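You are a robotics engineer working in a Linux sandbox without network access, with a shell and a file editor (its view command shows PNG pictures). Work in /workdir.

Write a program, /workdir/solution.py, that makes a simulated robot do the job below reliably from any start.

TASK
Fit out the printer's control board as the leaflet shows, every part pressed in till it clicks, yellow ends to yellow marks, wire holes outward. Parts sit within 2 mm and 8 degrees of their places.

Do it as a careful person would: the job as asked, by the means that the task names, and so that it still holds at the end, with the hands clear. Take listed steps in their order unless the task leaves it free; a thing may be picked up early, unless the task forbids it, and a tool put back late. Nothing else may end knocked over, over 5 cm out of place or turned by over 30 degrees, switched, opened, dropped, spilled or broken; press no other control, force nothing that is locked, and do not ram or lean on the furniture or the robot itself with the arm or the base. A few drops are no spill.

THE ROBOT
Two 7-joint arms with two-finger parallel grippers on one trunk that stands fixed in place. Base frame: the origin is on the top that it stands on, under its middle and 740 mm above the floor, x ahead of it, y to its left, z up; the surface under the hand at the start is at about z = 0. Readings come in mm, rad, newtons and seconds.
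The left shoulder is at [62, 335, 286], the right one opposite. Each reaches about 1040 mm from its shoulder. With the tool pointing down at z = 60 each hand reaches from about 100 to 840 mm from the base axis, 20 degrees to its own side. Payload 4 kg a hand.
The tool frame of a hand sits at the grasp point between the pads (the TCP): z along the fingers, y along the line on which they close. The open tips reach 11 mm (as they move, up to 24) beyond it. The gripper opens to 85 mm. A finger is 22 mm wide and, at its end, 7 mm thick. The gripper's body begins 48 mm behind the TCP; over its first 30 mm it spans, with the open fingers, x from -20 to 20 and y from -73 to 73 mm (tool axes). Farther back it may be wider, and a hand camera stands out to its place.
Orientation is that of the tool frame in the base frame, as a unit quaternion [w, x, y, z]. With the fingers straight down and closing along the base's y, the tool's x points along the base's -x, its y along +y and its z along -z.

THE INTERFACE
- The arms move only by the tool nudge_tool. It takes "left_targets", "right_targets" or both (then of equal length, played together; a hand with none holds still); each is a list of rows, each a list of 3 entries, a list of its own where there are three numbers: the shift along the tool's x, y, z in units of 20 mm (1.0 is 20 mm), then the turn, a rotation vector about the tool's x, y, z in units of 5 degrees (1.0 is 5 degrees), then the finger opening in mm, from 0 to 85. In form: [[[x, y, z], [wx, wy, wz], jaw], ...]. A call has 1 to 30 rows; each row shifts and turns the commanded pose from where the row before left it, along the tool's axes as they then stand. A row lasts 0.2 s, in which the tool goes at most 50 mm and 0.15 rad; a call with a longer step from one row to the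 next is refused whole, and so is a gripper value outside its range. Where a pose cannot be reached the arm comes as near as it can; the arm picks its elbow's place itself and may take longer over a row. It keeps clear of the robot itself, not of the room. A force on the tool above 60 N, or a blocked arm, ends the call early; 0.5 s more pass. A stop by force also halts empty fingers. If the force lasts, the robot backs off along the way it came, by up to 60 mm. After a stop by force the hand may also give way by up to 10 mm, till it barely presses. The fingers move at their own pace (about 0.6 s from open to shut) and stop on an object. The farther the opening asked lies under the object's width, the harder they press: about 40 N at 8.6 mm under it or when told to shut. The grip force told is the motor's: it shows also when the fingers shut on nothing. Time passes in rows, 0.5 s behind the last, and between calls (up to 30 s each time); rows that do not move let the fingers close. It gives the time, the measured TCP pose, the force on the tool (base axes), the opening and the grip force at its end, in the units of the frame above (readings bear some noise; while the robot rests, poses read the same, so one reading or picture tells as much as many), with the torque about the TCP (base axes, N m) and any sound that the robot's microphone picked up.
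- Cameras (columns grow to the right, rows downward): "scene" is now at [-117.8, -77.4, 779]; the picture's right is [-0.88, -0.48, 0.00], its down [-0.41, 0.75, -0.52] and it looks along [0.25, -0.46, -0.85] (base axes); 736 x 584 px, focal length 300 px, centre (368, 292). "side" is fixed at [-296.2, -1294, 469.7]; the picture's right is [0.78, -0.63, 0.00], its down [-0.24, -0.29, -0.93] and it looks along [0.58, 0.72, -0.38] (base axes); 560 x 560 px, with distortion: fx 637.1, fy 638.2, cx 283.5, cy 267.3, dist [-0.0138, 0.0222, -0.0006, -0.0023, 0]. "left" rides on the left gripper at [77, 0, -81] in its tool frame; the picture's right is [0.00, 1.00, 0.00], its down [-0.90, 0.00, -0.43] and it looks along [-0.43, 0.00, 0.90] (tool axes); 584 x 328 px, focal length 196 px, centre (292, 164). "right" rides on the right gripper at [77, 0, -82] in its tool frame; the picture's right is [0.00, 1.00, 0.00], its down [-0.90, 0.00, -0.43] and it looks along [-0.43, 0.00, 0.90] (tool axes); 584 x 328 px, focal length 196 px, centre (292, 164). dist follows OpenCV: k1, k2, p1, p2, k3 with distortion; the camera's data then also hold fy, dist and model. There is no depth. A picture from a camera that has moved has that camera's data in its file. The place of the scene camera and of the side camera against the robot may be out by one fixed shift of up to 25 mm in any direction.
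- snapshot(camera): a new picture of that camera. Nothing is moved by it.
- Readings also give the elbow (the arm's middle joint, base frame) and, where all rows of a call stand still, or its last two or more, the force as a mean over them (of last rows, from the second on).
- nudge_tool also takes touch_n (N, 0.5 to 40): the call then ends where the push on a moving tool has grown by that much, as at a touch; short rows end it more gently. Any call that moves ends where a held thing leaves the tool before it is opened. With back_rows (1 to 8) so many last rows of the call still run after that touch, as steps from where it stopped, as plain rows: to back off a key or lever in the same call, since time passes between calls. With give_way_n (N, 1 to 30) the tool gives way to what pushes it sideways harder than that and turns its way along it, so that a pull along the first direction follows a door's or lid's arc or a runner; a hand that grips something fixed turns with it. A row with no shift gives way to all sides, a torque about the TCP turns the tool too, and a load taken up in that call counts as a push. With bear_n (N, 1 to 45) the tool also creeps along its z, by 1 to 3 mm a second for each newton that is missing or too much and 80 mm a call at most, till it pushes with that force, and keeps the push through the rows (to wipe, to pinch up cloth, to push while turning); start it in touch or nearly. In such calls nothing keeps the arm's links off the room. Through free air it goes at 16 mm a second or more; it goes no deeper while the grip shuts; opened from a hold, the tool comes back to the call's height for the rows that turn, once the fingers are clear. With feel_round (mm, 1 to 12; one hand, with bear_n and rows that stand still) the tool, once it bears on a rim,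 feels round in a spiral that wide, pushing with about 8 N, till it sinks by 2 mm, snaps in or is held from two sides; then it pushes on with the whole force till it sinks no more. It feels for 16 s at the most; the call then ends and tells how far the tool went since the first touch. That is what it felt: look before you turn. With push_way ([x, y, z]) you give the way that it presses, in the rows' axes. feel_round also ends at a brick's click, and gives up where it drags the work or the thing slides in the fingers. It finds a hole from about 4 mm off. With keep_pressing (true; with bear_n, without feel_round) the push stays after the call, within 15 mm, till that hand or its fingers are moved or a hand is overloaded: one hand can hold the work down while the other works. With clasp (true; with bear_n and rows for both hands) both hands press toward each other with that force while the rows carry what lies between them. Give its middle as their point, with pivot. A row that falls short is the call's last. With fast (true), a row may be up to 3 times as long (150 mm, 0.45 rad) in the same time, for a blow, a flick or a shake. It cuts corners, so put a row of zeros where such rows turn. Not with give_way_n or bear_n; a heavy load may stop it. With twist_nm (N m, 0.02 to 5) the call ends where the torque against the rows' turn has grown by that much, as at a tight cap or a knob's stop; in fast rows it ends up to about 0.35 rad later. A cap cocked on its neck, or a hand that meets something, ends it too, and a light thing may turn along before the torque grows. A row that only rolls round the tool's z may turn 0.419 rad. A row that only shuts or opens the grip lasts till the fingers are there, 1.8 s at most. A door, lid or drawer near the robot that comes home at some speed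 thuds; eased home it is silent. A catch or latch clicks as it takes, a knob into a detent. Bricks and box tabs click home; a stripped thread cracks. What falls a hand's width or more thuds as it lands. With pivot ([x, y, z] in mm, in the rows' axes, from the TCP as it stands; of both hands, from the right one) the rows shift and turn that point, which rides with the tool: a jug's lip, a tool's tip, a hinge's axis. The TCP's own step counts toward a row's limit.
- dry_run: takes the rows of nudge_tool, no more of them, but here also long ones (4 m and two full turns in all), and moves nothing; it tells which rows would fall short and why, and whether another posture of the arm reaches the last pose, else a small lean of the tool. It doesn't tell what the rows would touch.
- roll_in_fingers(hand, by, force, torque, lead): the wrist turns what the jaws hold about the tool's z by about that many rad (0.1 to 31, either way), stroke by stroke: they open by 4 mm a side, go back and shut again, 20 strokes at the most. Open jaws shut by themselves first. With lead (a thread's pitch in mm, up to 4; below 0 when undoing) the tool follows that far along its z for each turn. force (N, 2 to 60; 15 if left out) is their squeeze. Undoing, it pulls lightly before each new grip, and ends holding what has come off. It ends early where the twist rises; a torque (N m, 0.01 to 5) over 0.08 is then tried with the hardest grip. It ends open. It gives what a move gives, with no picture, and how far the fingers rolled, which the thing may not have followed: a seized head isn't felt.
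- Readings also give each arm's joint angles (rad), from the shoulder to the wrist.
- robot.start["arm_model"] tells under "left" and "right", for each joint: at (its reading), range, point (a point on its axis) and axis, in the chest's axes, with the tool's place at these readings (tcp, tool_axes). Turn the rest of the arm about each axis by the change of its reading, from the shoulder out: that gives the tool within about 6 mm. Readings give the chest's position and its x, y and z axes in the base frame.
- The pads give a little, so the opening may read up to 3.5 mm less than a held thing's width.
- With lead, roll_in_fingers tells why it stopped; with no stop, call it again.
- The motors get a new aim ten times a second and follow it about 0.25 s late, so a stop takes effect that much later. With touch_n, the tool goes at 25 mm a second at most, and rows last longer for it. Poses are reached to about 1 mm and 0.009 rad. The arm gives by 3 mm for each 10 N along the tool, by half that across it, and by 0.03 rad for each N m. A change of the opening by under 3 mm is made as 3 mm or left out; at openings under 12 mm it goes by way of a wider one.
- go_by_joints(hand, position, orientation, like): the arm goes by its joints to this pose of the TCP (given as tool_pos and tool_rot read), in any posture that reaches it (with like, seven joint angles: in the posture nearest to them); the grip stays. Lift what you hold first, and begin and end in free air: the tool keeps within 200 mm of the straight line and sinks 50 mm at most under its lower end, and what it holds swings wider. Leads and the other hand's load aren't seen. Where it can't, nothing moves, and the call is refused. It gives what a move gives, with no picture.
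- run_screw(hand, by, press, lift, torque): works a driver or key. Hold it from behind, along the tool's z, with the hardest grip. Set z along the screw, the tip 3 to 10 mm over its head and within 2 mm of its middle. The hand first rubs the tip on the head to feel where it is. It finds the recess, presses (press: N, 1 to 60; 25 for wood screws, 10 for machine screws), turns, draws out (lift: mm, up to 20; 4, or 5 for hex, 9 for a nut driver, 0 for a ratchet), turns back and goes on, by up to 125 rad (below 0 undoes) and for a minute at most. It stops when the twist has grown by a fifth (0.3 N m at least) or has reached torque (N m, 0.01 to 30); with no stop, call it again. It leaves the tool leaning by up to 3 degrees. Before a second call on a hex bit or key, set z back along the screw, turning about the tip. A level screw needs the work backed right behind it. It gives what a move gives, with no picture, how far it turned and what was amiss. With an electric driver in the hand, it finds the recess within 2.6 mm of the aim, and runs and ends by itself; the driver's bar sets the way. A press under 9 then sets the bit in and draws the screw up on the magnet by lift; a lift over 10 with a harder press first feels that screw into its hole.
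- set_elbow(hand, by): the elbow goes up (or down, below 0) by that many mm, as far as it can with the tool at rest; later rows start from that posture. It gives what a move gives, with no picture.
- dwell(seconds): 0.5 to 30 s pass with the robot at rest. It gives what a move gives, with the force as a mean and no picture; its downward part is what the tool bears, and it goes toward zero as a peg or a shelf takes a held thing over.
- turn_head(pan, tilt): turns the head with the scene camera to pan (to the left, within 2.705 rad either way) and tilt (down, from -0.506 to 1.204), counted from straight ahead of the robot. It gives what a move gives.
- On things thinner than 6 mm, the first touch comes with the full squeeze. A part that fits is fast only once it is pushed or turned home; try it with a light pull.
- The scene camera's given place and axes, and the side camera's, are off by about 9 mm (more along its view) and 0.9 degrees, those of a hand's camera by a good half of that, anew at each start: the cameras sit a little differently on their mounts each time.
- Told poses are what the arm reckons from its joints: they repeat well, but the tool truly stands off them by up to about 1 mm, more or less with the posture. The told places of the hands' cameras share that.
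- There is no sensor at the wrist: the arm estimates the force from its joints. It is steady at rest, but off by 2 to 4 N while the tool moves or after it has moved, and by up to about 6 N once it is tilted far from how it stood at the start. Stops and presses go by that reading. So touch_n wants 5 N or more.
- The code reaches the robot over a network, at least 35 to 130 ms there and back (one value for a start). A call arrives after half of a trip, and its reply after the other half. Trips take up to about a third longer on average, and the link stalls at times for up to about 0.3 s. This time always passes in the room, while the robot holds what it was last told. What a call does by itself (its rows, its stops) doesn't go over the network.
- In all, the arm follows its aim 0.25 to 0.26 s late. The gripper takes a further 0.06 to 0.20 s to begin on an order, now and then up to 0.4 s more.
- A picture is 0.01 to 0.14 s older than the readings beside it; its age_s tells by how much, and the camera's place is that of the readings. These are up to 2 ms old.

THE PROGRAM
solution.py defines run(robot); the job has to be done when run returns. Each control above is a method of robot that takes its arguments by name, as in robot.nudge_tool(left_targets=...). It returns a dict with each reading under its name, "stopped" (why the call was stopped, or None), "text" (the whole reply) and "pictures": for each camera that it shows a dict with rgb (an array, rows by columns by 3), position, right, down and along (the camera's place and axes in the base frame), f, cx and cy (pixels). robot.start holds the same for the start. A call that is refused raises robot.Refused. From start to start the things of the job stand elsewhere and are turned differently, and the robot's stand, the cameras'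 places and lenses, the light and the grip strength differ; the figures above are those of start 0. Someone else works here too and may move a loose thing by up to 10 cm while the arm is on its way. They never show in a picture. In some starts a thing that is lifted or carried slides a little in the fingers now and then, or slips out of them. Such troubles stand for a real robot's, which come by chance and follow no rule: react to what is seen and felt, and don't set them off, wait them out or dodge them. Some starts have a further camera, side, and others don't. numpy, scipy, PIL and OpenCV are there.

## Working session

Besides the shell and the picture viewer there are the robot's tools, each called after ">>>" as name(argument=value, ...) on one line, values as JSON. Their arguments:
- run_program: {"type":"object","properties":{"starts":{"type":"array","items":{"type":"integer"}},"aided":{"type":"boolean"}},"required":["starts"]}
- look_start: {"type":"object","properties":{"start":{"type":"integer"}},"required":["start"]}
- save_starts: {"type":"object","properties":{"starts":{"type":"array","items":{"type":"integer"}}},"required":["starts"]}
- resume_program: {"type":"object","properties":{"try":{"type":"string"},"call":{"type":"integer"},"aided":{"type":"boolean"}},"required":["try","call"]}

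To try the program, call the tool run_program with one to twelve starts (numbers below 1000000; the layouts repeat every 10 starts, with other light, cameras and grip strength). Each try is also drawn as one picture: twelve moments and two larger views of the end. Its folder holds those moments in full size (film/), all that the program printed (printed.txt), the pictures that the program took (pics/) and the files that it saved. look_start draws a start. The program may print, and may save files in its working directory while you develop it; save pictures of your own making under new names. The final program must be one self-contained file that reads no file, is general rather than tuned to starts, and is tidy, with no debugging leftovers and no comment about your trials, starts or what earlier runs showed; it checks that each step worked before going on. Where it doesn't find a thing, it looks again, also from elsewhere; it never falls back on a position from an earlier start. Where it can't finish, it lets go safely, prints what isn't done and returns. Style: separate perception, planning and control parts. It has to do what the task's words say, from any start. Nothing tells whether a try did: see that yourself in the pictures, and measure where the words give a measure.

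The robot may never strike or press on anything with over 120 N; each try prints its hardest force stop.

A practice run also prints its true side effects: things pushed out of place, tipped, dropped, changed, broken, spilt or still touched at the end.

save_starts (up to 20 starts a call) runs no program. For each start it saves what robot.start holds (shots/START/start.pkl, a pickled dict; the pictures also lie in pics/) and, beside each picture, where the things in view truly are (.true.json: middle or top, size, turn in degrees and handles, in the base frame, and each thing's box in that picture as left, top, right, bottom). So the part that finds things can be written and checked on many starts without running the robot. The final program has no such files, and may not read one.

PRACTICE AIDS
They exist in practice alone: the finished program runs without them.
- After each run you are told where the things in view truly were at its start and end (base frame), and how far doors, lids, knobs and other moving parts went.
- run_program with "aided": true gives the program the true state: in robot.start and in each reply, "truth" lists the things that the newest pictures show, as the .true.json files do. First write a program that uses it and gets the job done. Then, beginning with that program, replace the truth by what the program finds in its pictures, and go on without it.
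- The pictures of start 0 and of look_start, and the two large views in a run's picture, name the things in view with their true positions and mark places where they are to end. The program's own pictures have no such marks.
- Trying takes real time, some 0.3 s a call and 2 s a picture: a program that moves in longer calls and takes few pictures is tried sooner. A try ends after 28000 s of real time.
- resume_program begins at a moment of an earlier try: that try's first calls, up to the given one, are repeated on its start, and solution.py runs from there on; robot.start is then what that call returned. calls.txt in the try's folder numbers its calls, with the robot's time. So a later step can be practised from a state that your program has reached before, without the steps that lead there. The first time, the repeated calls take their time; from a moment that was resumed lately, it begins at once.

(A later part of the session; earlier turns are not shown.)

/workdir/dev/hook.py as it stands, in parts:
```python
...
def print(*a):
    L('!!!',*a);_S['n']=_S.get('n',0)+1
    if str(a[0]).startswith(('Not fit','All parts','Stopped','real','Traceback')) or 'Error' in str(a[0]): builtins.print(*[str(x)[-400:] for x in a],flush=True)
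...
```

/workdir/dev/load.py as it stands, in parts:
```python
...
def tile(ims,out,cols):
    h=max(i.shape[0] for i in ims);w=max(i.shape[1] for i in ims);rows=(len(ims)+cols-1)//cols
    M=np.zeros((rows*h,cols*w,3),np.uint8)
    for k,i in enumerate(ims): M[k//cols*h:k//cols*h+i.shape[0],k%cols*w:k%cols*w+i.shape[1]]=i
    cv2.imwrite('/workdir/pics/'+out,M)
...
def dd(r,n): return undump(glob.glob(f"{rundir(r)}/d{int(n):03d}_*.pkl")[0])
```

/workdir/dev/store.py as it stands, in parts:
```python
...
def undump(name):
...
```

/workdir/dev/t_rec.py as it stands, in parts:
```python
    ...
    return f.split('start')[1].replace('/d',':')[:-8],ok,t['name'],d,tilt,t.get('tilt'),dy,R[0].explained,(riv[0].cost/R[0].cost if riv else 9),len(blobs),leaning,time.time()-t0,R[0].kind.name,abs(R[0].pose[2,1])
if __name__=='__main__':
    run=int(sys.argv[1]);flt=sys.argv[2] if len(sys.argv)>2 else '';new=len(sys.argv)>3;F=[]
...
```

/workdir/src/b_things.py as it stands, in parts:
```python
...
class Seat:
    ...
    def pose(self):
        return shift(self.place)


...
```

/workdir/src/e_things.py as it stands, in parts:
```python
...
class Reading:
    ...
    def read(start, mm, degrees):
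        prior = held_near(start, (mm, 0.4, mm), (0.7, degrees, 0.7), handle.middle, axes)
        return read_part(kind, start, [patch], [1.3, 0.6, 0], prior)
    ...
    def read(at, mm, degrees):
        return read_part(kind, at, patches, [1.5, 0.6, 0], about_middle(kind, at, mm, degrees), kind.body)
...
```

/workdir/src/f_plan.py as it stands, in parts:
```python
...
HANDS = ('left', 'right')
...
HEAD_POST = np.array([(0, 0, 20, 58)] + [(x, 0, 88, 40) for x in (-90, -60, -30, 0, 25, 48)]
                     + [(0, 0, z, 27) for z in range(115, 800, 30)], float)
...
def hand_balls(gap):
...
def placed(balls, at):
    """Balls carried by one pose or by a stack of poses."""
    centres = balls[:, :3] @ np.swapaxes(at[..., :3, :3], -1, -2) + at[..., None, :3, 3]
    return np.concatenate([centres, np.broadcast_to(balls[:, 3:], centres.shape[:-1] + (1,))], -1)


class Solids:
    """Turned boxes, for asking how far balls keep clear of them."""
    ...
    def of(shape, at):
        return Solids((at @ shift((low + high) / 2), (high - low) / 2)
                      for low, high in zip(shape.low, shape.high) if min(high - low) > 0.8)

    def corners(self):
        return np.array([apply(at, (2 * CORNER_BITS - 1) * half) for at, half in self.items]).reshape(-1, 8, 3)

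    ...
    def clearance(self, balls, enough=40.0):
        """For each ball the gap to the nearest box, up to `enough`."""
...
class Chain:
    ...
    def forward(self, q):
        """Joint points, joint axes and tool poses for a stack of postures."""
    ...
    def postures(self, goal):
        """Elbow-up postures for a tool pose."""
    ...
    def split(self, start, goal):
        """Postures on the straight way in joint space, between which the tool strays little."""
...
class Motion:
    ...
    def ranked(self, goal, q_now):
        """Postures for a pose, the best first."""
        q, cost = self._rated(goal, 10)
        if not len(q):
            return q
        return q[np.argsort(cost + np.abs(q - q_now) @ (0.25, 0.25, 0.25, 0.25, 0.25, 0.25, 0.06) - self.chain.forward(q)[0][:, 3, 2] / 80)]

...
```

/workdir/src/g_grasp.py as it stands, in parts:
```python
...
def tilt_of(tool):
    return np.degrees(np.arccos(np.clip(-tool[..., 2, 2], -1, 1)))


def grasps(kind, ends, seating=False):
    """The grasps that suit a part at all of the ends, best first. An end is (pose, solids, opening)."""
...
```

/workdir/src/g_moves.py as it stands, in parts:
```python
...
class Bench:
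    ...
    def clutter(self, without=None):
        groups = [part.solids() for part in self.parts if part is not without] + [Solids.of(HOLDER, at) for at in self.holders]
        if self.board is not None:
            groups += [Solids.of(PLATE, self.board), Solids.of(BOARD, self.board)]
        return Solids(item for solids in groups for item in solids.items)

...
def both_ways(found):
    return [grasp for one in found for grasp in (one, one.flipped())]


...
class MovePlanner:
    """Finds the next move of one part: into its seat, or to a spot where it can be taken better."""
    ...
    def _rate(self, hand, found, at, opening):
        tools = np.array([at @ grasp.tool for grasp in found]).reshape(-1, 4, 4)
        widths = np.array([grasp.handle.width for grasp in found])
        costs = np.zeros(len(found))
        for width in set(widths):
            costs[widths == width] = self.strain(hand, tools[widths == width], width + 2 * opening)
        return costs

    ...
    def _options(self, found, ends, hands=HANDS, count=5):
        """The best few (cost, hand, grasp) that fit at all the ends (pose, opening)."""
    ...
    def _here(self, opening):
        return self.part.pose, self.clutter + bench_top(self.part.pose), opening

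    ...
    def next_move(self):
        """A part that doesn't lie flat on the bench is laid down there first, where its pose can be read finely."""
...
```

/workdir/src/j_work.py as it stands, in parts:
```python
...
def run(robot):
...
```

```bash
cd /workdir/dev && python3 t_press.py 018 04
```

```text
18.10:124  X     h0l0 t68 az -90 xy -0.2  0.3 d-1.4 |p  0.0  0.3 -6.1 F -5,13 |p  2.2  0.1 -6.1 F-11,28*
18.10:584  Z2    h0l0 t48 az -90 xy  0.0 -0.2 d-1.4 |p  2.0  0.6 -1.7 F -2,11 |r  1.5 -1.8 -2.7 F  1, 9
18.10:609  Z2    h0l1 t48 az -90 xy -0.8 -0.0 d-1.1 |p  2.5 -0.9 -2.8 F -2,11 |p  5.6  0.7 -2.7 F -2,27
18.11:371  Y     h0l0 t32 az -90 xy -0.5  0.4 d-1.1 |p  2.1  0.2 -1.2 F -4,13 |r -2.8  0.6 -9.1 F  5, 0*
18.11:589  Z1    h0l0 t48 az -90 xy  0.5  0.0 d-2.0 |p  2.2 -0.3 -1.6 F -4,14 |r -2.7  0.2 -7.4 F  2, 0*
18.15:143  X     h0l0 t52 az -90 xy  0.2  0.0 d-2.3 |p  3.9  0.5 -3.3 F -4,11 |r  0.1  0.6 -2.2 F -4, 8
18.15:337  Y     h0l0 t32 az -90 xy  0.3  0.4 d-1.1 |p  1.2 -0.3 -7.9 F -3, 5*
18.16:164  X     h0l0 t48 az -90 xy  0.9  0.6 d-0.8 |p  1.1 -0.2 -1.2 F -7,13 |r -0.8 -0.8 -4.9 F -1, 4 |p  0.9  0.0 -2.9 F-14,27*
18.10:316  Y     h0r0 t36 az  90 xy -0.0 -0.1 d-1.6 |p  0.1 -0.2 -7.0 F  2,15 |p  0.5  0.1 -5.0 F  1,30*
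18.10:445  Z1    h0r0 t32 az  90 xy  0.2 -0.2 d-1.1 |p -0.2  0.0 -5.9 F  1,15 |p  0.2  0.4 -4.4 F  1,34*
18.10:706  Z2    h0r0 t36 az  90 xy -0.3  0.1 d-1.5 |p  0.1 -0.3 -1.4 F  1,16 |r -1.2 -0.4 -6.5 F  3, 2*
18.11:122  X     h0r0 t32 az  90 xy -0.5  0.2 d-1.4 |p -0.4 -0.0 -1.8 F -1,15 |r  0.8  0.6 -5.6 F -1, 1*
18.12:124  X     h0r0 t68 az -90 xy -0.3 -0.1 d-1.8 |p -1.0  0.5 -7.9 F -4,15*
18.12:186  Y     h0r0 t32 az -90 xy  0.0  0.5 d-1.3 |p  0.2  0.4 -7.4 F  0,13*
18.12:263  Z1    h0r0 t32 az -90 xy -0.4  0.3 d-1.5 |p  0.2  0.4 -7.7 F -1,14*
18.13:109  X     h0r0 t36 az -90 xy  0.1  0.1 d-2.0 |p  0.1 -0.0 -7.0 F  0,17 |p -0.4  0.0 -3.9 F  0,33*
18.13:228  Y     h0r0 t32 az -90 xy -1.2  0.2 d-1.3 |p -0.3  1.3 -6.1 F -1,11 |p -0.1  0.2 -4.7 F  1,32*
18.14:222  Y     h0r0 t32 az -90 xy -0.3 -0.5 d-1.4 |p -0.7  0.5 -6.3 F  0,14 |p  0.3  0.0 -3.7 F  1,32*
18.14:468  Z1    h0r0 t32 az -90 xy  0.3 -0.3 d-1.1 |p -0.6 -0.3 -6.2 F -0,12 |p  0.2  0.1 -4.0 F -0,32*
18.14:639  E     h0r0 t64 az -90 xy -0.4  0.6 d-1.3 |p -0.8  0.0 -1.0 F -4,15 |r  0.9  0.2 -5.7 F  0, 2*
18.15:256  X     h0r0 t32 az  90 xy  0.9  0.6 d-0.9 |p  0.4 -0.3 -1.9 F  2,14 |r -0.6  0.9 -5.6 F -0,-2*
18.15:418  Z1    h0r0 t32 az  90 xy  0.1  0.1 d-2.0 |p -0.2 -0.1 -8.5 F -0,14*
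18.16:333  Z1    h0r0 t36 az  90 xy -0.3 -0.3 d-1.2 |p -0.8 -0.5 -7.3 F -2,14 |p  0.4 -0.0 -4.6 F -0,31*
18.17:165  X     h0r0 t32 az -90 xy  0.3 -0.9 d-2.0 |p -0.5  0.0 -1.9 F  1,16 |r -0.9  0.3 -5.8 F -1, 2*
18.17:244  Y     h0r0 t32 az -90 xy  0.0 -0.3 d-1.6 |p -0.0 -0.8 -1.6 F -1,14 |r -1.4  1.5 -6.1 F -2,-2*
18.17:381  Z1    h0r0 t32 az -90 xy -0.0  0.5 d-2.2 |p -0.1 -0.3 -9.0 F -0,15*
18.17:486  Z2    h0r0 t32 az -90 xy -0.2  0.6 d-1.7 |p -0.6  0.2 -7.5 F -2,12*
18.18:141  X     h0r0 t36 az -90 xy -0.1 -0.5 d-2.4 |p  0.2  0.2 -4.3 F  0,14 |p -1.7  0.1 -8.5 F -1,32*
18.18:218  Y     h0r0 t32 az -90 xy -0.0 -0.5 d-1.9 |p -0.4  0.2 -9.1 F  0,14*
18.18:677  E     h0r0 t32 az -90 xy  0.2  0.3 d-1.1 |p -0.1 -0.4 -8.2 F -0,13*
18.19:128  X     h0r0 t36 az -90 xy  0.1  0.8 d-1.1 |p -0.4  0.6 -1.0 F -1,15 |r -8.9 -0.2 -6.4 F -0, 1
18.19:148  X     h0r1 t36 az -90 xy  0.8 -0.3 d-1.3 |p -0.9  0.2 -1.4 F -0,16 |r -3.0 -0.7 -4.8 F  0, 2
18.19:168  X     h0r2 t36 az -90 xy  0.6 -0.6 d-1.3 |p -0.3 -0.1 -2.6 F  0,16 |r -1.2 -0.8 -7.3 F -2, 7 |p -0.3  0.3 -0.5 F -2,39
18.18:322  Z1    h1l0 t68 az   0 xy  0.2 -0.4 d-1.1 |p -0.3 -0.1 -1.3 F -3,16 |r -4.0  0.5 -5.0 F -0, 1
18.18:346  Z1    h1l1 t68 az   0 xy -0.5 -0.2 d-1.0 |p  0.5  0.2 -5.9 F -3,16 |p  0.2 -0.3 -2.1 F -5,34
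18.18:368  Z1    h1l2 t68 az   0 xy  0.2  0.6 d-1.1 |p  0.1 -0.4 -7.8 F -3,13 |p -0.3 -0.3 -0.5 F -8,41
18.18:496  Z1    h1l0 t68 az   0 xy  0.2 -0.5 d-0.8 |p -0.3  0.2 -2.0 F -2,15 |r -0.8  1.5 -6.0 F -1, 2*
18.18:567  Z2    h1l0 t68 az   0 xy -0.6 -0.1 d-1.1 |p -0.0 -0.4 -6.5 F -3,12 |p  0.5  0.3 -2.5 F -6,33*
18.11:787  E     h1r0 t 0 az-158 xy -0.9 -0.2 d-1.4 |p -1.2  0.5 -6.9 F  1,15 |p -0.1 -0.2 -3.2 F -0,31*
18.12:460  Z2    h1r0 t12 az-180 xy  0.3 -0.1 d-2.2 |p  0.6 -0.2 -8.2 F  1,13*
18.12:532  E     h1r0 t12 az-180 xy  0.9  0.4 d-1.4 |p  1.0  0.1 -5.9 F  2,14 |p  0.3  0.2 -1.8 F  4,32*
18.14:157  X     h1r0 t 0 az 141 xy  0.5 -0.1 d-1.6 |p  0.4 -0.0 -3.2 F  2,16 |p -0.1  0.2 -7.1 F  1,30*
18.15:524  Z2    h1r0 t 8 az 180 xy -0.0  0.4 d-1.2 |p -0.4  1.0 -1.8 F  1,15 |r  1.1 -0.3 -5.8 F  1, 1*
18.15:653  E     h1r0 t 0 az  29 xy -0.5 -0.1 d-1.6 |p  0.2 -0.7 -1.9 F  0,14 |r  0.4  0.8 -5.6 F  0, 1*
18.16:250  Y     h1r0 t12 az 180 xy  0.2  0.0 d-1.9 |p  0.6  0.4 -4.4 F  1,15 |p -0.5 -0.2 -5.7 F  2,29*
18.16:426  Z2    h1r0 t 4 az-180 xy  0.2 -0.5 d-1.8 |p -0.2  0.0 -0.2 F  0,13 |r  1.8 -0.7 -6.2 F -1, 0*
18.16:513  E     h1r0 t 0 az-176 xy  0.2  0.1 d-2.0 |p  0.5  0.1 -8.1 F  1,13*
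18.17:733  E     h1r0 t12 az-180 xy -0.5  1.1 d-1.6 |p  0.3  0.5 -7.1 F  2,15*
18.14:1320 HOT E h0l0 t24 az  90 xy -0.4 -0.5 d-1.8 |p  0.7 -0.4 -9.3 F  4,11 |p  0.4 -0.3 -1.0 F 12,34*
18.11:1922 FAN   h0r0 t52 az  90 xy -0.5 -0.6 d-2.0 |p  0.1 -0.6 -10.1 F -1,17 |p  0.4  0.0 -1.2 F -0,32
18.11:1945 FAN   h0r1 t52 az  90 xy -0.4  0.7 d-1.5 |p -0.3 -0.2 -9.7 F -1, 6 |p -0.3 -0.3 -1.9 F -1,33*
18.11:1993 HOT E h0r0 t40 az  90 xy -0.3 -0.1 d-1.5 |p  0.2 -0.1 -8.9 F -1,12 |p -0.1 -0.1 -1.2 F -1,33*
18.14:1190 FAN   h0r0 t68 az  90 xy -0.2  0.2 d-1.9 |p -1.1 -0.3 -7.3 F  2, 2 |p -0.4 -0.6 -2.4 F-10,33*
18.15:1652 HOT E h0r0 t40 az  90 xy -0.3  0.5 d-2.1 |p -1.0 -0.1 -10.4 F  2,15*
18.11:2109 BED   h1r0 t40 az 180 xy  0.2  0.4 d-1.9 |p  1.0  0.9 -8.8 F  2, 3 |p  0.0 -0.1 -2.0 F -1,33*
18.14:1367 BED   h1r0 t40 az-180 xy  0.0  0.2 d-1.6 |p  0.2 -0.1 -8.2 F -1, 4 |p -0.2  0.2 -1.9 F -2,34*
18.14:1410 POWER h1r0 t48 az-180 xy  0.1  0.1 d-1.6 |p  0.2 -0.0 -8.3 F -1, 5 |p -0.3 -0.2 -2.3 F -4,32*
18.15:1714 BED   h1r0 t36 az 180 xy  0.0  0.0 d-1.6 |p -0.1 -0.0 -8.5 F -0,11 |p -0.2 -0.0 -1.4 F -1,33*
18.15:1770 POWER h1r0 t52 az 180 xy -0.4 -0.2 d-2.0 |p  0.3 -0.3 -9.2 F  3, 6 |p -0.4  0.3 -2.7 F -1,31*
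```

```bash
cd /workdir/dev && cat > t_comp.py <<'E'
from load import *
import re,sys
from scipy.optimize import nnls
def arr(s): return np.array(s.split(),float)
R=[]
for d in sorted(glob.glob(f'/workdir/runs/018_*')):
    Ls=open(d+'/log.txt').read().split('\n');mv=None
    for i,l in enumerate(Ls):
        m=re.match(r' MOVE (d\d+_plan)',l)
        if m: o=undump(f'{d}/{m[1]}.pkl');mv=o[-1];mo=o[1];continue
        m=re.match(r'    #\d+ \d+ nu\d+ . \[(.*?)\] F \[(.*?)\]',l)
        if not m: continue
        if '_aim<' in l or '<_aim' in l: p0,F0=arr(m[1]),arr(m[2]);ok=True
        elif 'feel_round' in l: ok=False
        elif ' press<' in l and ok:
            tool=mv.end@mv.grasp.tool;M=mo[mv.hand];Q=M.chain.postures(tool);q=M.ranked(tool,Q[0])[0]
            P,A,T=M.chain.forward(q);J=np.cross(A[0],P[0,7]-P[0,:7])
            R.append((mv.hand,tilt_of(tool),J,arr(m[1])-p0,arr(m[2])-F0,tool))
def design(J,F,tool):
    c=[np.outer(j,j)/1e6 for j in J];z=tool[:3,2]
    return [c[0],c[1],c[2],c[3],c[4]+c[5],np.eye(3),np.outer(z,z)]
for name,G in (('all',np.eye(7)),('2grp',np.array([[1,1,1,1,0,0,0],[0,0,0,0,1,0,0.]]))):
    # solve with the norm fixed: C_along about 0.3
    A=np.vstack([(np.array(design(J,F,t))@F).T[:2]@G.T for h,tl,J,dx,F,t in R]);b=np.concatenate([dx[:2] for h,tl,J,dx,F,t in R])
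    s=np.mean([[np.trace(c)/3 for c in design(J,F,t)] for h,tl,J,dx,F,t in R],0)@G.T
    x,_=nnls(np.vstack([A,1000*s]),np.r_[b,200]);print(name,x,np.std(A@x-b),np.std(b))
    for h,tl,J,dx,F,t in R[::6]:
        C=np.tensordot(x@G,design(J,F,t),1);print('  ',h,round(tl),'F',F,'dx',dx[:2],'pred',(C@F)[:2],'C z',C[:,2])
E
python3 t_comp.py
```

```text
all [0.   0.65 0.39 0.43 0.4  0.05 0.  ] 0.8311965138659294 1.332471167454217
   left 68 F [-2.4  6.2 11.4] dx [0.3 0. ] pred [ 0.11 -0.98] C z [ 0.06 -0.17  0.49]
   left 48 F [0.6 2.1 8.4] dx [ 0.6 -2. ] pred [ 0.46 -1.32] C z [ 0.04 -0.2   0.61]
   left 32 F [-1.9  7.4 10.1] dx [0.1 0. ] pred [-0.11 -0.39] C z [ 0.05 -0.15  0.43]
   right 0 F [-1.4  4.7 30.5] dx [1.3 0.2] pred [ 0.92 -0.52] C z [ 0.05 -0.05  0.11]
   left 32 F [-2.4 10.4 26.1] dx [ 0.6 -5.3] pred [ 0.43 -2.63] C z [ 0.05 -0.16  0.48]
   left 20 F [-5.2 24.9 37.3] dx [ 0.2 -0.7] pred [-0.03 -2.53] C z [ 0.02 -0.19  0.51]
   left 52 F [-1.9 14.4 25.1] dx [ 0.  -4.2] pred [ 0.55 -2.39] C z [ 0.06 -0.17  0.58]
   right 52 F [-1.9  1.2 32. ] dx [0.6 0.5] pred [ 0.28 -0.25] C z [ 0.02 -0.01  0.13]
   right 40 F [ 0.5  0.9 31.6] dx [-1.  -0.8] pred [-0.59  0.19] C z [-0.02  0.    0.08]
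   right 12 F [-5.  -0.2 31.3] dx [-1.3 -0.3] pred [-0.24  0.31] C z [0.03 0.01 0.08]
   right 36 F [-2.8 -0.6 32.8] dx [0.  0.3] pred [0.29 0.3 ] C z [0.02 0.02 0.12]
   right 32 F [-2.4 -0.6 31.4] dx [0.5 0.4] pred [0.24 0.21] C z [0.02 0.01 0.1 ]
   right 20 F [-1.3 -1.5 11.4] dx [0.6 0.3] pred [-0.07 -0.04] C z [0.02 0.03 0.1 ]
   right 68 F [ 0.8 -1.2  1.3] dx [ 0.3 -1.1] pred [ 0.12 -0.1 ] C z [-0.01  0.07  0.14]
   right 48 F [-0.3 -1.9  1.2] dx [-0.2  0. ] pred [-0.12 -0.25] C z [-0.01  0.02  0.12]
   right 8 F [-1.5  1.5 15.4] dx [ 0.4 -1. ] pred [ 0.28 -0.18] C z [ 0.04 -0.04  0.1 ]
   left 24 F [-0.5  4.5 24.8] dx [ 0.3 -8.9] pred [ 0.77 -2.7 ] C z [ 0.04 -0.13  0.44]
   left 40 F [-1.2  7.4 14.5] dx [-0.2  0.3] pred [ 0.13 -1.36] C z [ 0.04 -0.18  0.48]
   left 48 F [-2.1 11.5 14.8] dx [ 0.3 -0.3] pred [-0.03 -0.97] C z [ 0.02 -0.21  0.52]
   right 36 F [-1.2 -1.  14.4] dx [-0.3 -0.4] pred [ 0.14 -0.38] C z [ 0.02 -0.01  0.11]
   right 36 F [ 2.4  0.5 31.4] dx [0.3 0. ] pred [-0.01 -0.02] C z [-0.01  0.    0.08]
   right 12 F [-2.1 -0.3 14.1] dx [-0.6 -0.4] pred [ 0.07 -0.15] C z [ 0.03 -0.02  0.08]
   right 32 F [ 0.3 -0.7 10. ] dx [ 0.7 -0.4] pred [ 0.25 -0.18] C z [ 0.02 -0.    0.1 ]
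   left 32 F [-2.  16.4 33.5] dx [ 0.2 -2.1] pred [ 0.68 -2.97] C z [ 0.05 -0.16  0.48]
   right 32 F [-1.   0.9 12.8] dx [0.2 0.6] pred [0.08 0.17] C z [0.01 0.   0.09]
   right 32 F [ 0.8 -0.1 15.9] dx [0.2 0.4] pred [0.44 0.25] C z [0.02 0.01 0.1 ]
   left 68 F [-1.9  3.7 13.6] dx [-0.3  0.2] pred [ 0.38 -0.61] C z [ 0.04 -0.08  0.28]
   right 36 F [-0.8 -1.  16.7] dx [-0.1  0.3] pred [0.22 0.03] C z [0.02 0.02 0.12]
2grp [0.52 0.37] 0.9033212559264213 1.332471167454217
   left 68 F [-2.4  6.2 11.4] dx [0.3 0. ] pred [-0.15 -1.26] C z [ 0.05 -0.17  0.39]
   left 48 F [0.6 2.1 8.4] dx [ 0.6 -2. ] pred [ 0.84 -1.21] C z [ 0.03 -0.19  0.48]
   left 32 F [-1.9  7.4 10.1] dx [0.1 0. ] pred [-0.29 -0.69] C z [ 0.03 -0.15  0.34]
   right 0 F [-1.4  4.7 30.5] dx [1.3 0.2] pred [ 0.86 -0.67] C z [ 0.04 -0.06  0.05]
   left 32 F [-2.4 10.4 26.1] dx [ 0.6 -5.3] pred [-0.2  -2.95] C z [ 0.03 -0.15  0.38]
   left 20 F [-5.2 24.9 37.3] dx [ 0.2 -0.7] pred [-0.09 -3.29] C z [ 0.02 -0.18  0.39]
   left 52 F [-1.9 14.4 25.1] dx [ 0.  -4.2] pred [ 0.29 -2.8 ] C z [ 0.05 -0.16  0.46]
   right 52 F [-1.9  1.2 32. ] dx [0.6 0.5] pred [ 0.05 -0.18] C z [ 0.01 -0.01  0.07]
   right 40 F [ 0.5  0.9 31.6] dx [-1.  -0.8] pred [-0.86  0.18] C z [-0.03  0.    0.03]
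   right 12 F [-5.  -0.2 31.3] dx [-1.3 -0.3] pred [-0.19  0.21] C z [0.03 0.   0.03]
   right 36 F [-2.8 -0.6 32.8] dx [0.  0.3] pred [0.4  0.08] C z [0.03 0.01 0.06]
   right 32 F [-2.4 -0.6 31.4] dx [0.5 0.4] pred [0.34 0.01] C z [0.02 0.01 0.05]
   right 20 F [-1.3 -1.5 11.4] dx [0.6 0.3] pred [-0.01 -0.07] C z [0.02 0.03 0.04]
   right 68 F [ 0.8 -1.2  1.3] dx [ 0.3 -1.1] pred [ 0.08 -0.05] C z [-0.01  0.08  0.1 ]
   right 48 F [-0.3 -1.9  1.2] dx [-0.2  0. ] pred [-0.09 -0.18] C z [-0.02  0.02  0.06]
   right 8 F [-1.5  1.5 15.4] dx [ 0.4 -1. ] pred [ 0.23 -0.27] C z [ 0.04 -0.04  0.04]
   left 24 F [-0.5  4.5 24.8] dx [ 0.3 -8.9] pred [ 0.39 -2.63] C z [ 0.02 -0.12  0.33]
   left 40 F [-1.2  7.4 14.5] dx [-0.2  0.3] pred [-0.08 -1.61] C z [ 0.02 -0.18  0.38]
   left 48 F [-2.1 11.5 14.8] dx [ 0.3 -0.3] pred [-0.07 -1.32] C z [ 0.02 -0.2   0.41]
   right 36 F [-1.2 -1.  14.4] dx [-0.3 -0.4] pred [ 0.06 -0.29] C z [ 0.02 -0.01  0.05]
   right 36 F [ 2.4  0.5 31.4] dx [0.3 0. ] pred [-0.29 -0.02] C z [-0.02  0.    0.03]
   right 12 F [-2.1 -0.3 14.1] dx [-0.6 -0.4] pred [ 0.05 -0.2 ] C z [ 0.03 -0.02  0.03]
   right 32 F [ 0.3 -0.7 10. ] dx [ 0.7 -0.4] pred [ 0.18 -0.1 ] C z [0.01 0.   0.04]
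   left 32 F [-2.  16.4 33.5] dx [ 0.2 -2.1] pred [ 0.36 -3.42] C z [ 0.03 -0.15  0.38]
   right 32 F [-1.   0.9 12.8] dx [0.2 0.6] pred [0.1  0.08] C z [ 0.01 -0.    0.04]
   right 32 F [ 0.8 -0.1 15.9] dx [0.2 0.4] pred [0.47 0.11] C z [0.02 0.01 0.05]
   left 68 F [-1.9  3.7 13.6] dx [-0.3  0.2] pred [ 0.41 -0.63] C z [ 0.04 -0.07  0.19]
   right 36 F [-0.8 -1.  16.7] dx [-0.1  0.3] pred [ 0.29 -0.09] C z [0.02 0.01 0.06]
```

```bash
cd /workdir && W=140 dev/lg 18.10 122 136 | grep -v "^ view";W=140 dev/lg 18.10 316 326 | grep -v "^ view"; W=150 dev/lg 18.19 120 192 | grep -v "^ view\|BOARD\|_aim"; head -192 runs/018_start19/log.txt | grep MOVE | tail -1
```

```text
 #96 216 nu1 l [283.3 -396.7 73.6] F [-0.2 0.2 4.1] g 12.8 t11 feel_along<_aim
 #97 217 nu1 l [283.3 -396.9 71.3] F [0.4 -0.4 3.8] g 12.8 t11 _aim<_insert
 #98 218 nu1 l [282.5 -396.7 69.7] F [2.2 -0.8 1.5] g 12.8 t11 _aim<_insert
 depth -1.4 at [-0.2 0.3 7.4 0.3 -0.3 0.4]
 #99 219 nu4 l [282.8 -396.7 63.6] F [-0.2 5.4 12.9] g 12.8 {'bear_n': 15.0} press<press
 PRESS [0.3 0. -6.1] 0.7deg None None
 depth 4.4 at [0.1 -0. 1.6 -0.4 -0.4 0.3]
 depth 4.4 at [0.1 -0. 1.6 -0.4 -0.4 0.3]
 #100 221 nu4 l [282.9 -398.9 57.5] F [-2.7 10.5 27.5] g 13.1 {'bear_n': 34.0} {'heard': 'snap'} press<press
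 PRESS [0.1 -2.2 -6.1] 1.4deg snap None
 final [0.3 -2.9 -4. -1.8 -0.6 0.2] open 6.0
 #102 224 nu5 l [282.4 -366.8 53.4] F [0.5 -1. 1.8] g 25.0 _release<_r
 #252 522 nu1 r [283.5 -470.9 71.6] F [-0.1 2.1 0.5] g 12.8 t11 _aim<_insert
 depth -1.6 at [-0. -0.1 7.6 -0.4 0.2 -0.5]
 #253 524 nu4 r [283.7 -470.8 64.6] F [-0.5 1.6 14.6] g 12.8 {'bear_n': 15.0} press<press
 PRESS [0.2 0.1 -7.] 0.5deg None None
 depth 5.2 at [0.2 0.3 0.8 0.1 0.2 -0.3]
 depth 5.2 at [0.2 0.3 0.8 0.1 0.2 -0.3]
 #254 525 nu4 r [283.6 -470.3 59.6] F [-2.1 1.1 30.1] g 12.8 {'bear_n': 34.0} {'heard': 'snap'} press<press
 PRESS [-0.1 0.5 -5.] 0.6deg snap None
 final [0. 1. -4. 0.6 0.1 -0.] open 2.5
 #256 528 nu5 r [282.9 -489.3 78.3] F [-0.1 0.7 0.4] g 17.9 _release<_r
 depth -1.1 at [0.1 0.8 7.1 0.1 0.1 0.2]
 #98 225 nu4 r [284. -98.9 70.] F [-0.2 1. 15.3] g 13.2 {'bear_n': 15.0} press<press
 PRESS [0.6 0.4 -1.] 0.3deg None None
 depth -0.2 at [0.8 1.1 6.2 -0.1 0. 0.1]
 #99 230 nu4 r [283.8 -90. 63.6] F [0.5 0.1 0.9] g 13.2 {'bear_n': 18.0, 'feel_round': 3} STOP: it sank and bears again, or is held from two sides; th
 PRESS [-0.2 8.9 -6.4] 1.1deg None STOP: it sank and bears again, or is held from two sides; the commanded pose is now the measured one
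 depth 6.1 at [0.2 9.7 -0.1 -0.7 0. -0.9]
 #100 232 nu5 r [283.3 -90.2 96.] F [-0.2 -0.6 -1.2] g 13.2 _insert
 #101 233 nu3 r [357.2 -182.6 129.3] F [1.1 0.9 -0.2] g 13.2 _check_hold<_insert
 HAND d014_hand 25 [-1.1 -0. -1. 0. -1.6 -0.] expl 0.87 0.1s TRUE stepper driver d[-0.2 -3.1 3.] yaw-89.0 tilt7
 depth -1.3 at [0.8 -0.3 7.3 -0.1 -0.3 0.4]
 #110 240 nu4 r [283.8 -99.8 69.] F [-1.3 0.5 15.9] g 13.2 {'bear_n': 15.0} press<press
 PRESS [0.2 0.9 -1.4] 0.6deg None None
 depth -0.1 at [1. 0.3 6.1 -0.7 -0.2 0.3]
 #111 257 nu4 r [283.1 -96.8 64.2] F [0.4 -0.5 1.9] g 12.7 {'bear_n': 18.0, 'feel_round': 4} STOP: it sank and bears again, or is held from two sides;
 PRESS [-0.7 3. -4.8] 2.8deg None STOP: it sank and bears again, or is held from two sides; the commanded pose is now the measured one
 depth 5.7 at [0.3 4.7 0.3 2.1 -0.4 0.1]
 #112 259 nu5 r [282.7 -96.7 96.5] F [-0.2 -0.2 -0.1] g 12.7 _insert
 #113 260 nu3 r [357.8 -181.8 127.5] F [-0.3 0.3 -0.4] g 12.7 _check_hold<_insert
 HAND d015_hand 28 [-1.1 -0.1 -0.9 0. -1.8 -0.] expl 0.89 0.1s TRUE stepper driver d[-0.1 -2.7 4.3] yaw-89.0 tilt5
 depth -1.3 at [0.6 -0.6 7.3 -0.3 0.1 0.1]
 #122 267 nu4 r [284. -100.7 67.] F [-1.1 0. 16.1] g 12.7 {'bear_n': 15.0} press<press
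 PRESS [-0.1 0.3 -2.6] 0.4deg None None
 depth 1.2 at [0.6 -0.5 4.8 -0.6 -0.1 0.]
 #123 284 nu4 r [283.2 -99.5 59.7] F [-2.6 2.1 7.] g 13.2 {'bear_n': 18.0, 'feel_round': 5} {'the right tool went since the first touch': [-0.8, 1.1, 
 PRESS [-0.8 1.2 -7.3] 0.5deg None None
 depth 8.6 at [-0.3 0.9 -2.6 -0.2 0.2 0.]
 #124 285 nu4 r [283.5 -99.2 59.2] F [-4.7 2.2 39.3] g 12.7 {'bear_n': 40.0} press<press
 PRESS [0.3 0.3 -0.5] 0.9deg None None
 #125 287 nu5 r [284.3 -101.2 75.3] F [0.7 1.9 -2.3] g 12.7 _insert
 #126 288 nu2 r [284.3 -101.4 126.] F [0.5 0.2 -1.9] g 12.7 _lay_down<_put_back
 #130 301 nu2 r [370.7 -379. 47.3] F [-0.2 -0.6 -0.1] g 12.7 _lay_down<_put_back
 HAND d016_hand 31 [-1.8 -0. -1.9 -0. 0.7 0.] expl 0.91 0.2s TRUE stepper driver d[-1.6 3.6 -0.1] yaw-67.0 tilt92
 #132 304 nu9 r [371.3 -377.9 24.8] F [-0.8 0.2 -0.3] g 12.7 t10 feel_along<_lay_down
 #134 306 nu5 r [363.2 -349.7 42.3] F [-0.2 -0.2 -1.2] g 24.7 _release<_r
 CONF d017_conf 32 [-0.6 1.8 -0.] 1.5deg expl 0.83 TRUE stepper driver d[-0.7 0.5 -0.3] yaw-75.0 tilt100
!!! X: the stepper driver did not click in
 MOVE d010_plan X stepper driver [ 380.4 -403.8    7.3] right h0 tilt 64>36 cost 3.2 [2.4 4. ] SEAT 0.1s pad [-4.2  0.  26.5]
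```

```bash
cd /workdir && for p in "10 770" "11 223" "11 430" "11 629" "14 369" "15 1500"; do set -- $p; echo "== $p"; head -$2 runs/018_start$1/log.txt | grep "MOVE\|REC" | tail -4 | cut -c1-230; done
```

```text
== 10 770
  REC d085_rec [126, 127, 128] lean [ 178.3 -345.4    9.2] up [ 0.9  0.  -0.5] [('extruder', 0.57, 4915), ('extruder', 0.51, 5226), ('extruder', 0.39, 5542)] 8.0s TRUE extruder driver d[ 0.7  0.4 -0.2] yaw119.0 tilt115
 MOVE none d086_plan extruder driver [ 178.3 -345.4    9.2] 1.2s
 MOVE none d087_plan extruder driver [ 178.3 -345.4    9.2] 1.2s
 MOVE none d088_plan extruder driver [ 178.3 -345.4    9.2] 1.2s
== 11 223
 MOVE none d025_plan stepper driver [ 430.2 -813.4   11. ] 1.3s
 MOVE d026_plan 10A 10 A fuse [ 342.6 -751.     2.4] right h0 tilt 5>5 cost 11.0 [2.2 2.2] [  70.3 -713.7] 0.9s pad [-0.2 -0.  24. ]
 MOVE none d031_plan stepper driver [ 430.2 -813.4   11. ] 1.3s
 MOVE none d032_plan stepper driver [ 430.2 -813.4   11. ] 1.3s
== 11 430
  REC d051_rec [66, 67, 68]  [ 255.9 -382.3    2.3] up [-0.   1.   0.1] [('15 A fus', 0.79, 4286), ('15 A fus', 0.69, 4707), ('15 A fus', 0.43, 7409)] 1.7s TRUE blade fuse d[ 0.1 -0.7  0.7] yaw179.0 tilt87
  REC d052_rec [69, 70, 71]  [ 430.3 -813.9   11.1] up [ 0. -0. -1.] [('stepper ', 0.85, 907), ('extruder', 0.73, 1216), ('stepper ', 0.74, 1258)] 2.3s TRUE stepper driver d[ 0.7 -0.1 -0.1] yaw-129.0 tilt180
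 MOVE none d053_plan stepper driver [ 430.3 -813.9   11.1] 1.6s
 MOVE none d054_plan stepper driver [ 430.3 -813.9   11.1] 1.3s
== 11 629
 MOVE d070_plan Z1 stepper driver [ 307.9 -307.4    7.1] left h0 tilt 52>48 cost 8.8 [1.5 1.1] SEAT 1.0s pad [ 0.2  0.  28.9]
  REC d074_rec [101, 102, 103]  [ 430.3 -813.6   11. ] up [ 0.  0. -1.] [('stepper ', 0.85, 1044), ('extruder', 0.73, 1322), ('stepper ', 0.75, 1388)] 1.8s TRUE stepper driver d[ 0.7 -0.4  0. ] yaw-129.0 tilt180
 MOVE none d075_plan stepper driver [ 430.3 -813.6   11. ] 1.5s
 MOVE none d076_plan stepper driver [ 430.3 -813.6   11. ] 1.3s
== 14 369
 MOVE none d048_plan stepper driver [ 316.1 -261.2   15.3] 1.2s
 MOVE d049_plan FANS fan bridge [ 358.9 -428.1   15.5] right h1 tilt 2>2 cost 11.7 [4. 4.] [ 24.5 244. ] 1.0s pad [-1.4  0.  12.5]
 MOVE none d054_plan stepper driver [ 316.1 -261.2   15.3] 1.3s
 MOVE none d055_plan stepper driver [ 316.1 -261.2   15.3] 1.3s
== 15 1500
  REC d156_rec [216, 217, 219, 220, 218]  [ 268.9 -790.3    5.6] up [-0. -1.  0.] [('narrow t', 0.79, 8066), ('narrow t', 0.76, 8327), ('narrow t', 0.7, 9041)] 4.2s TRUE narrow terminal block d[ 0.1 -0.7  0.4] yaw111.0 tilt90
 MOVE none d157_plan narrow terminal block [ 268.9 -790.3    5.6] 0.9s
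 MOVE none d158_plan narrow terminal block [ 268.9 -790.3    5.6] 0.4s
 MOVE none d159_plan narrow terminal block [ 268.9 -790.3    5.6] 0.4s
```

```bash
cd /workdir/dev && cat > pv.py <<'E'
# pv.py run.start:dump ... : plan scenes from above
from load import *
import sys
def scene(bench,part,motions,R=170,S=2.0,extra=()):
    c=part.centre;xs=np.arange(R,-R,-1/S);G=np.dstack(np.meshgrid(xs+c[0],xs+c[1],indexing='ij'))
    def ins(sol,z): return sol.clearance(np.dstack([G,np.full(G.shape[:2],z),np.zeros(G.shape[:2])]),5)<0
    M=np.full((*G.shape[:2],3),70,np.uint8)
    for z,col in((230,(120,90,40)),(120,(160,120,50)),(10,(220,170,80))): M[ins(bench.furniture,z)]=col
    cl=bench.clutter(part)
    for z,col in((3,(90,140,90)),(12,(90,180,90)),(24.5,(90,220,90)),(33,(160,255,160))): M[ins(cl,z)]=col
    def px(p): return np.int32(np.c_[(R-(p[:,1]-c[1]))*S,(R-(p[:,0]-c[0]))*S])
    for b in np.vstack([HEAD_POST[:7]]+[m.chain.column[:1] for m in motions.values()]): cv2.circle(M,tuple(px(b[None])[0].tolist()),int(b[3]*S),(255,255,255),1)
    for k in Solids.of(part.kind.shape,part.pose).corners(): cv2.polylines(M,[cv2.convexHull(px(k))],True,(0,0,255),1)
    for t in extra:
        for b in placed(hand_balls(20),t): cv2.circle(M,tuple(px(b[None])[0].tolist()),int(b[3]*S),(0,255,255),1)
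    return M
if __name__=='__main__':
    ims=[]
    for a in sys.argv[1:]:
        r,n=a.split(':');bench,motions,hc,part,seat,m=dd(r,n)
        P=MovePlanner(bench,motions,hc,part,seat);print(a,part.kind.name,part.centre,'up',part.pose[2,:3])
        for op in (6,2.5):
            F=both_ways(grasps(part.kind,[P._here(op)]));print('  op',op,'pick grasps',len(F),[(h,int(np.isfinite(P._rate(h,F,part.pose,op)).sum()),len(P._options(F,[(part.pose,op)],[h]))) for h in HANDS] if F else '')
        t=time.time();m=P.next_move();print('  move',m and (m.hand,m.cost,m.seat and 'SEAT',m.end[:3,3]),time.time()-t)
        M=scene(bench,part,motions,S=1.5,extra=[m.start@m.grasp.tool] if m else ());cv2.putText(M,a,(5,15),0,.5,(255,255,255),1);ims.append(M)
    tile(ims,'m.png',3)
E
cd ..; grep -h "MOVE none" runs/018_start15/log.txt | tail -8; grep -h "MOVE none" runs/017_start12/log.txt | tail -2; cd dev; python3 pv.py 18.10:86 18.11:53 18.14:48 18.15:157
```

```text
 MOVE none d173_plan narrow terminal block [ 268.8 -790.7    5.9] 0.5s
 MOVE none d174_plan narrow terminal block [ 268.3 -790.5    5.7] 0.4s
 MOVE none d180_plan narrow terminal block [ 268.8 -790.7    5.9] 0.5s
 MOVE none d181_plan narrow terminal block [ 268.8 -790.7    5.9] 0.5s
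 MOVE none d182_plan narrow terminal block [ 268.3 -790.5    5.7] 0.4s
 MOVE none d183_plan narrow terminal block [ 268.3 -790.5    5.7] 0.5s
 MOVE none d185_plan narrow terminal block [ 268.3 -790.5    5.7] 0.5s
 MOVE none d186_plan narrow terminal block [ 269.4 -790.4    5.8] 0.4s
 MOVE none d279_plan wide terminal block [ 448.8 -562.9    7.5] 0.6s
 MOVE none d281_plan wide terminal block [ 449.  -562.7    7.6] 0.6s
18.10:86 extruder driver [ 178.31 -345.38    9.2 ] up [ 0.88  0.   -0.48]
  op 6 pick grasps 0 
  op 2.5 pick grasps 0 
  move None 2.4395172595977783
18.11:53 stepper driver [ 430.35 -813.92   11.06] up [ 0. -0. -1.]
  op 6 pick grasps 140 [('left', 0, 0), ('right', 0, 0)]
  op 2.5 pick grasps 140 [('left', 0, 0), ('right', 0, 0)]
  move None 2.8644213676452637
18.14:48 stepper driver [ 316.11 -261.2    15.26] up [-0.   -0.98 -0.17]
  op 6 pick grasps 0 
  op 2.5 pick grasps 0 
  move None 1.1458814144134521
18.15:157 narrow terminal block [ 268.86 -790.29    5.59] up [-0. -1.  0.]
  op 6 pick grasps 0 
  op 2.5 pick grasps 0 
  move None 0.8504235744476318
```

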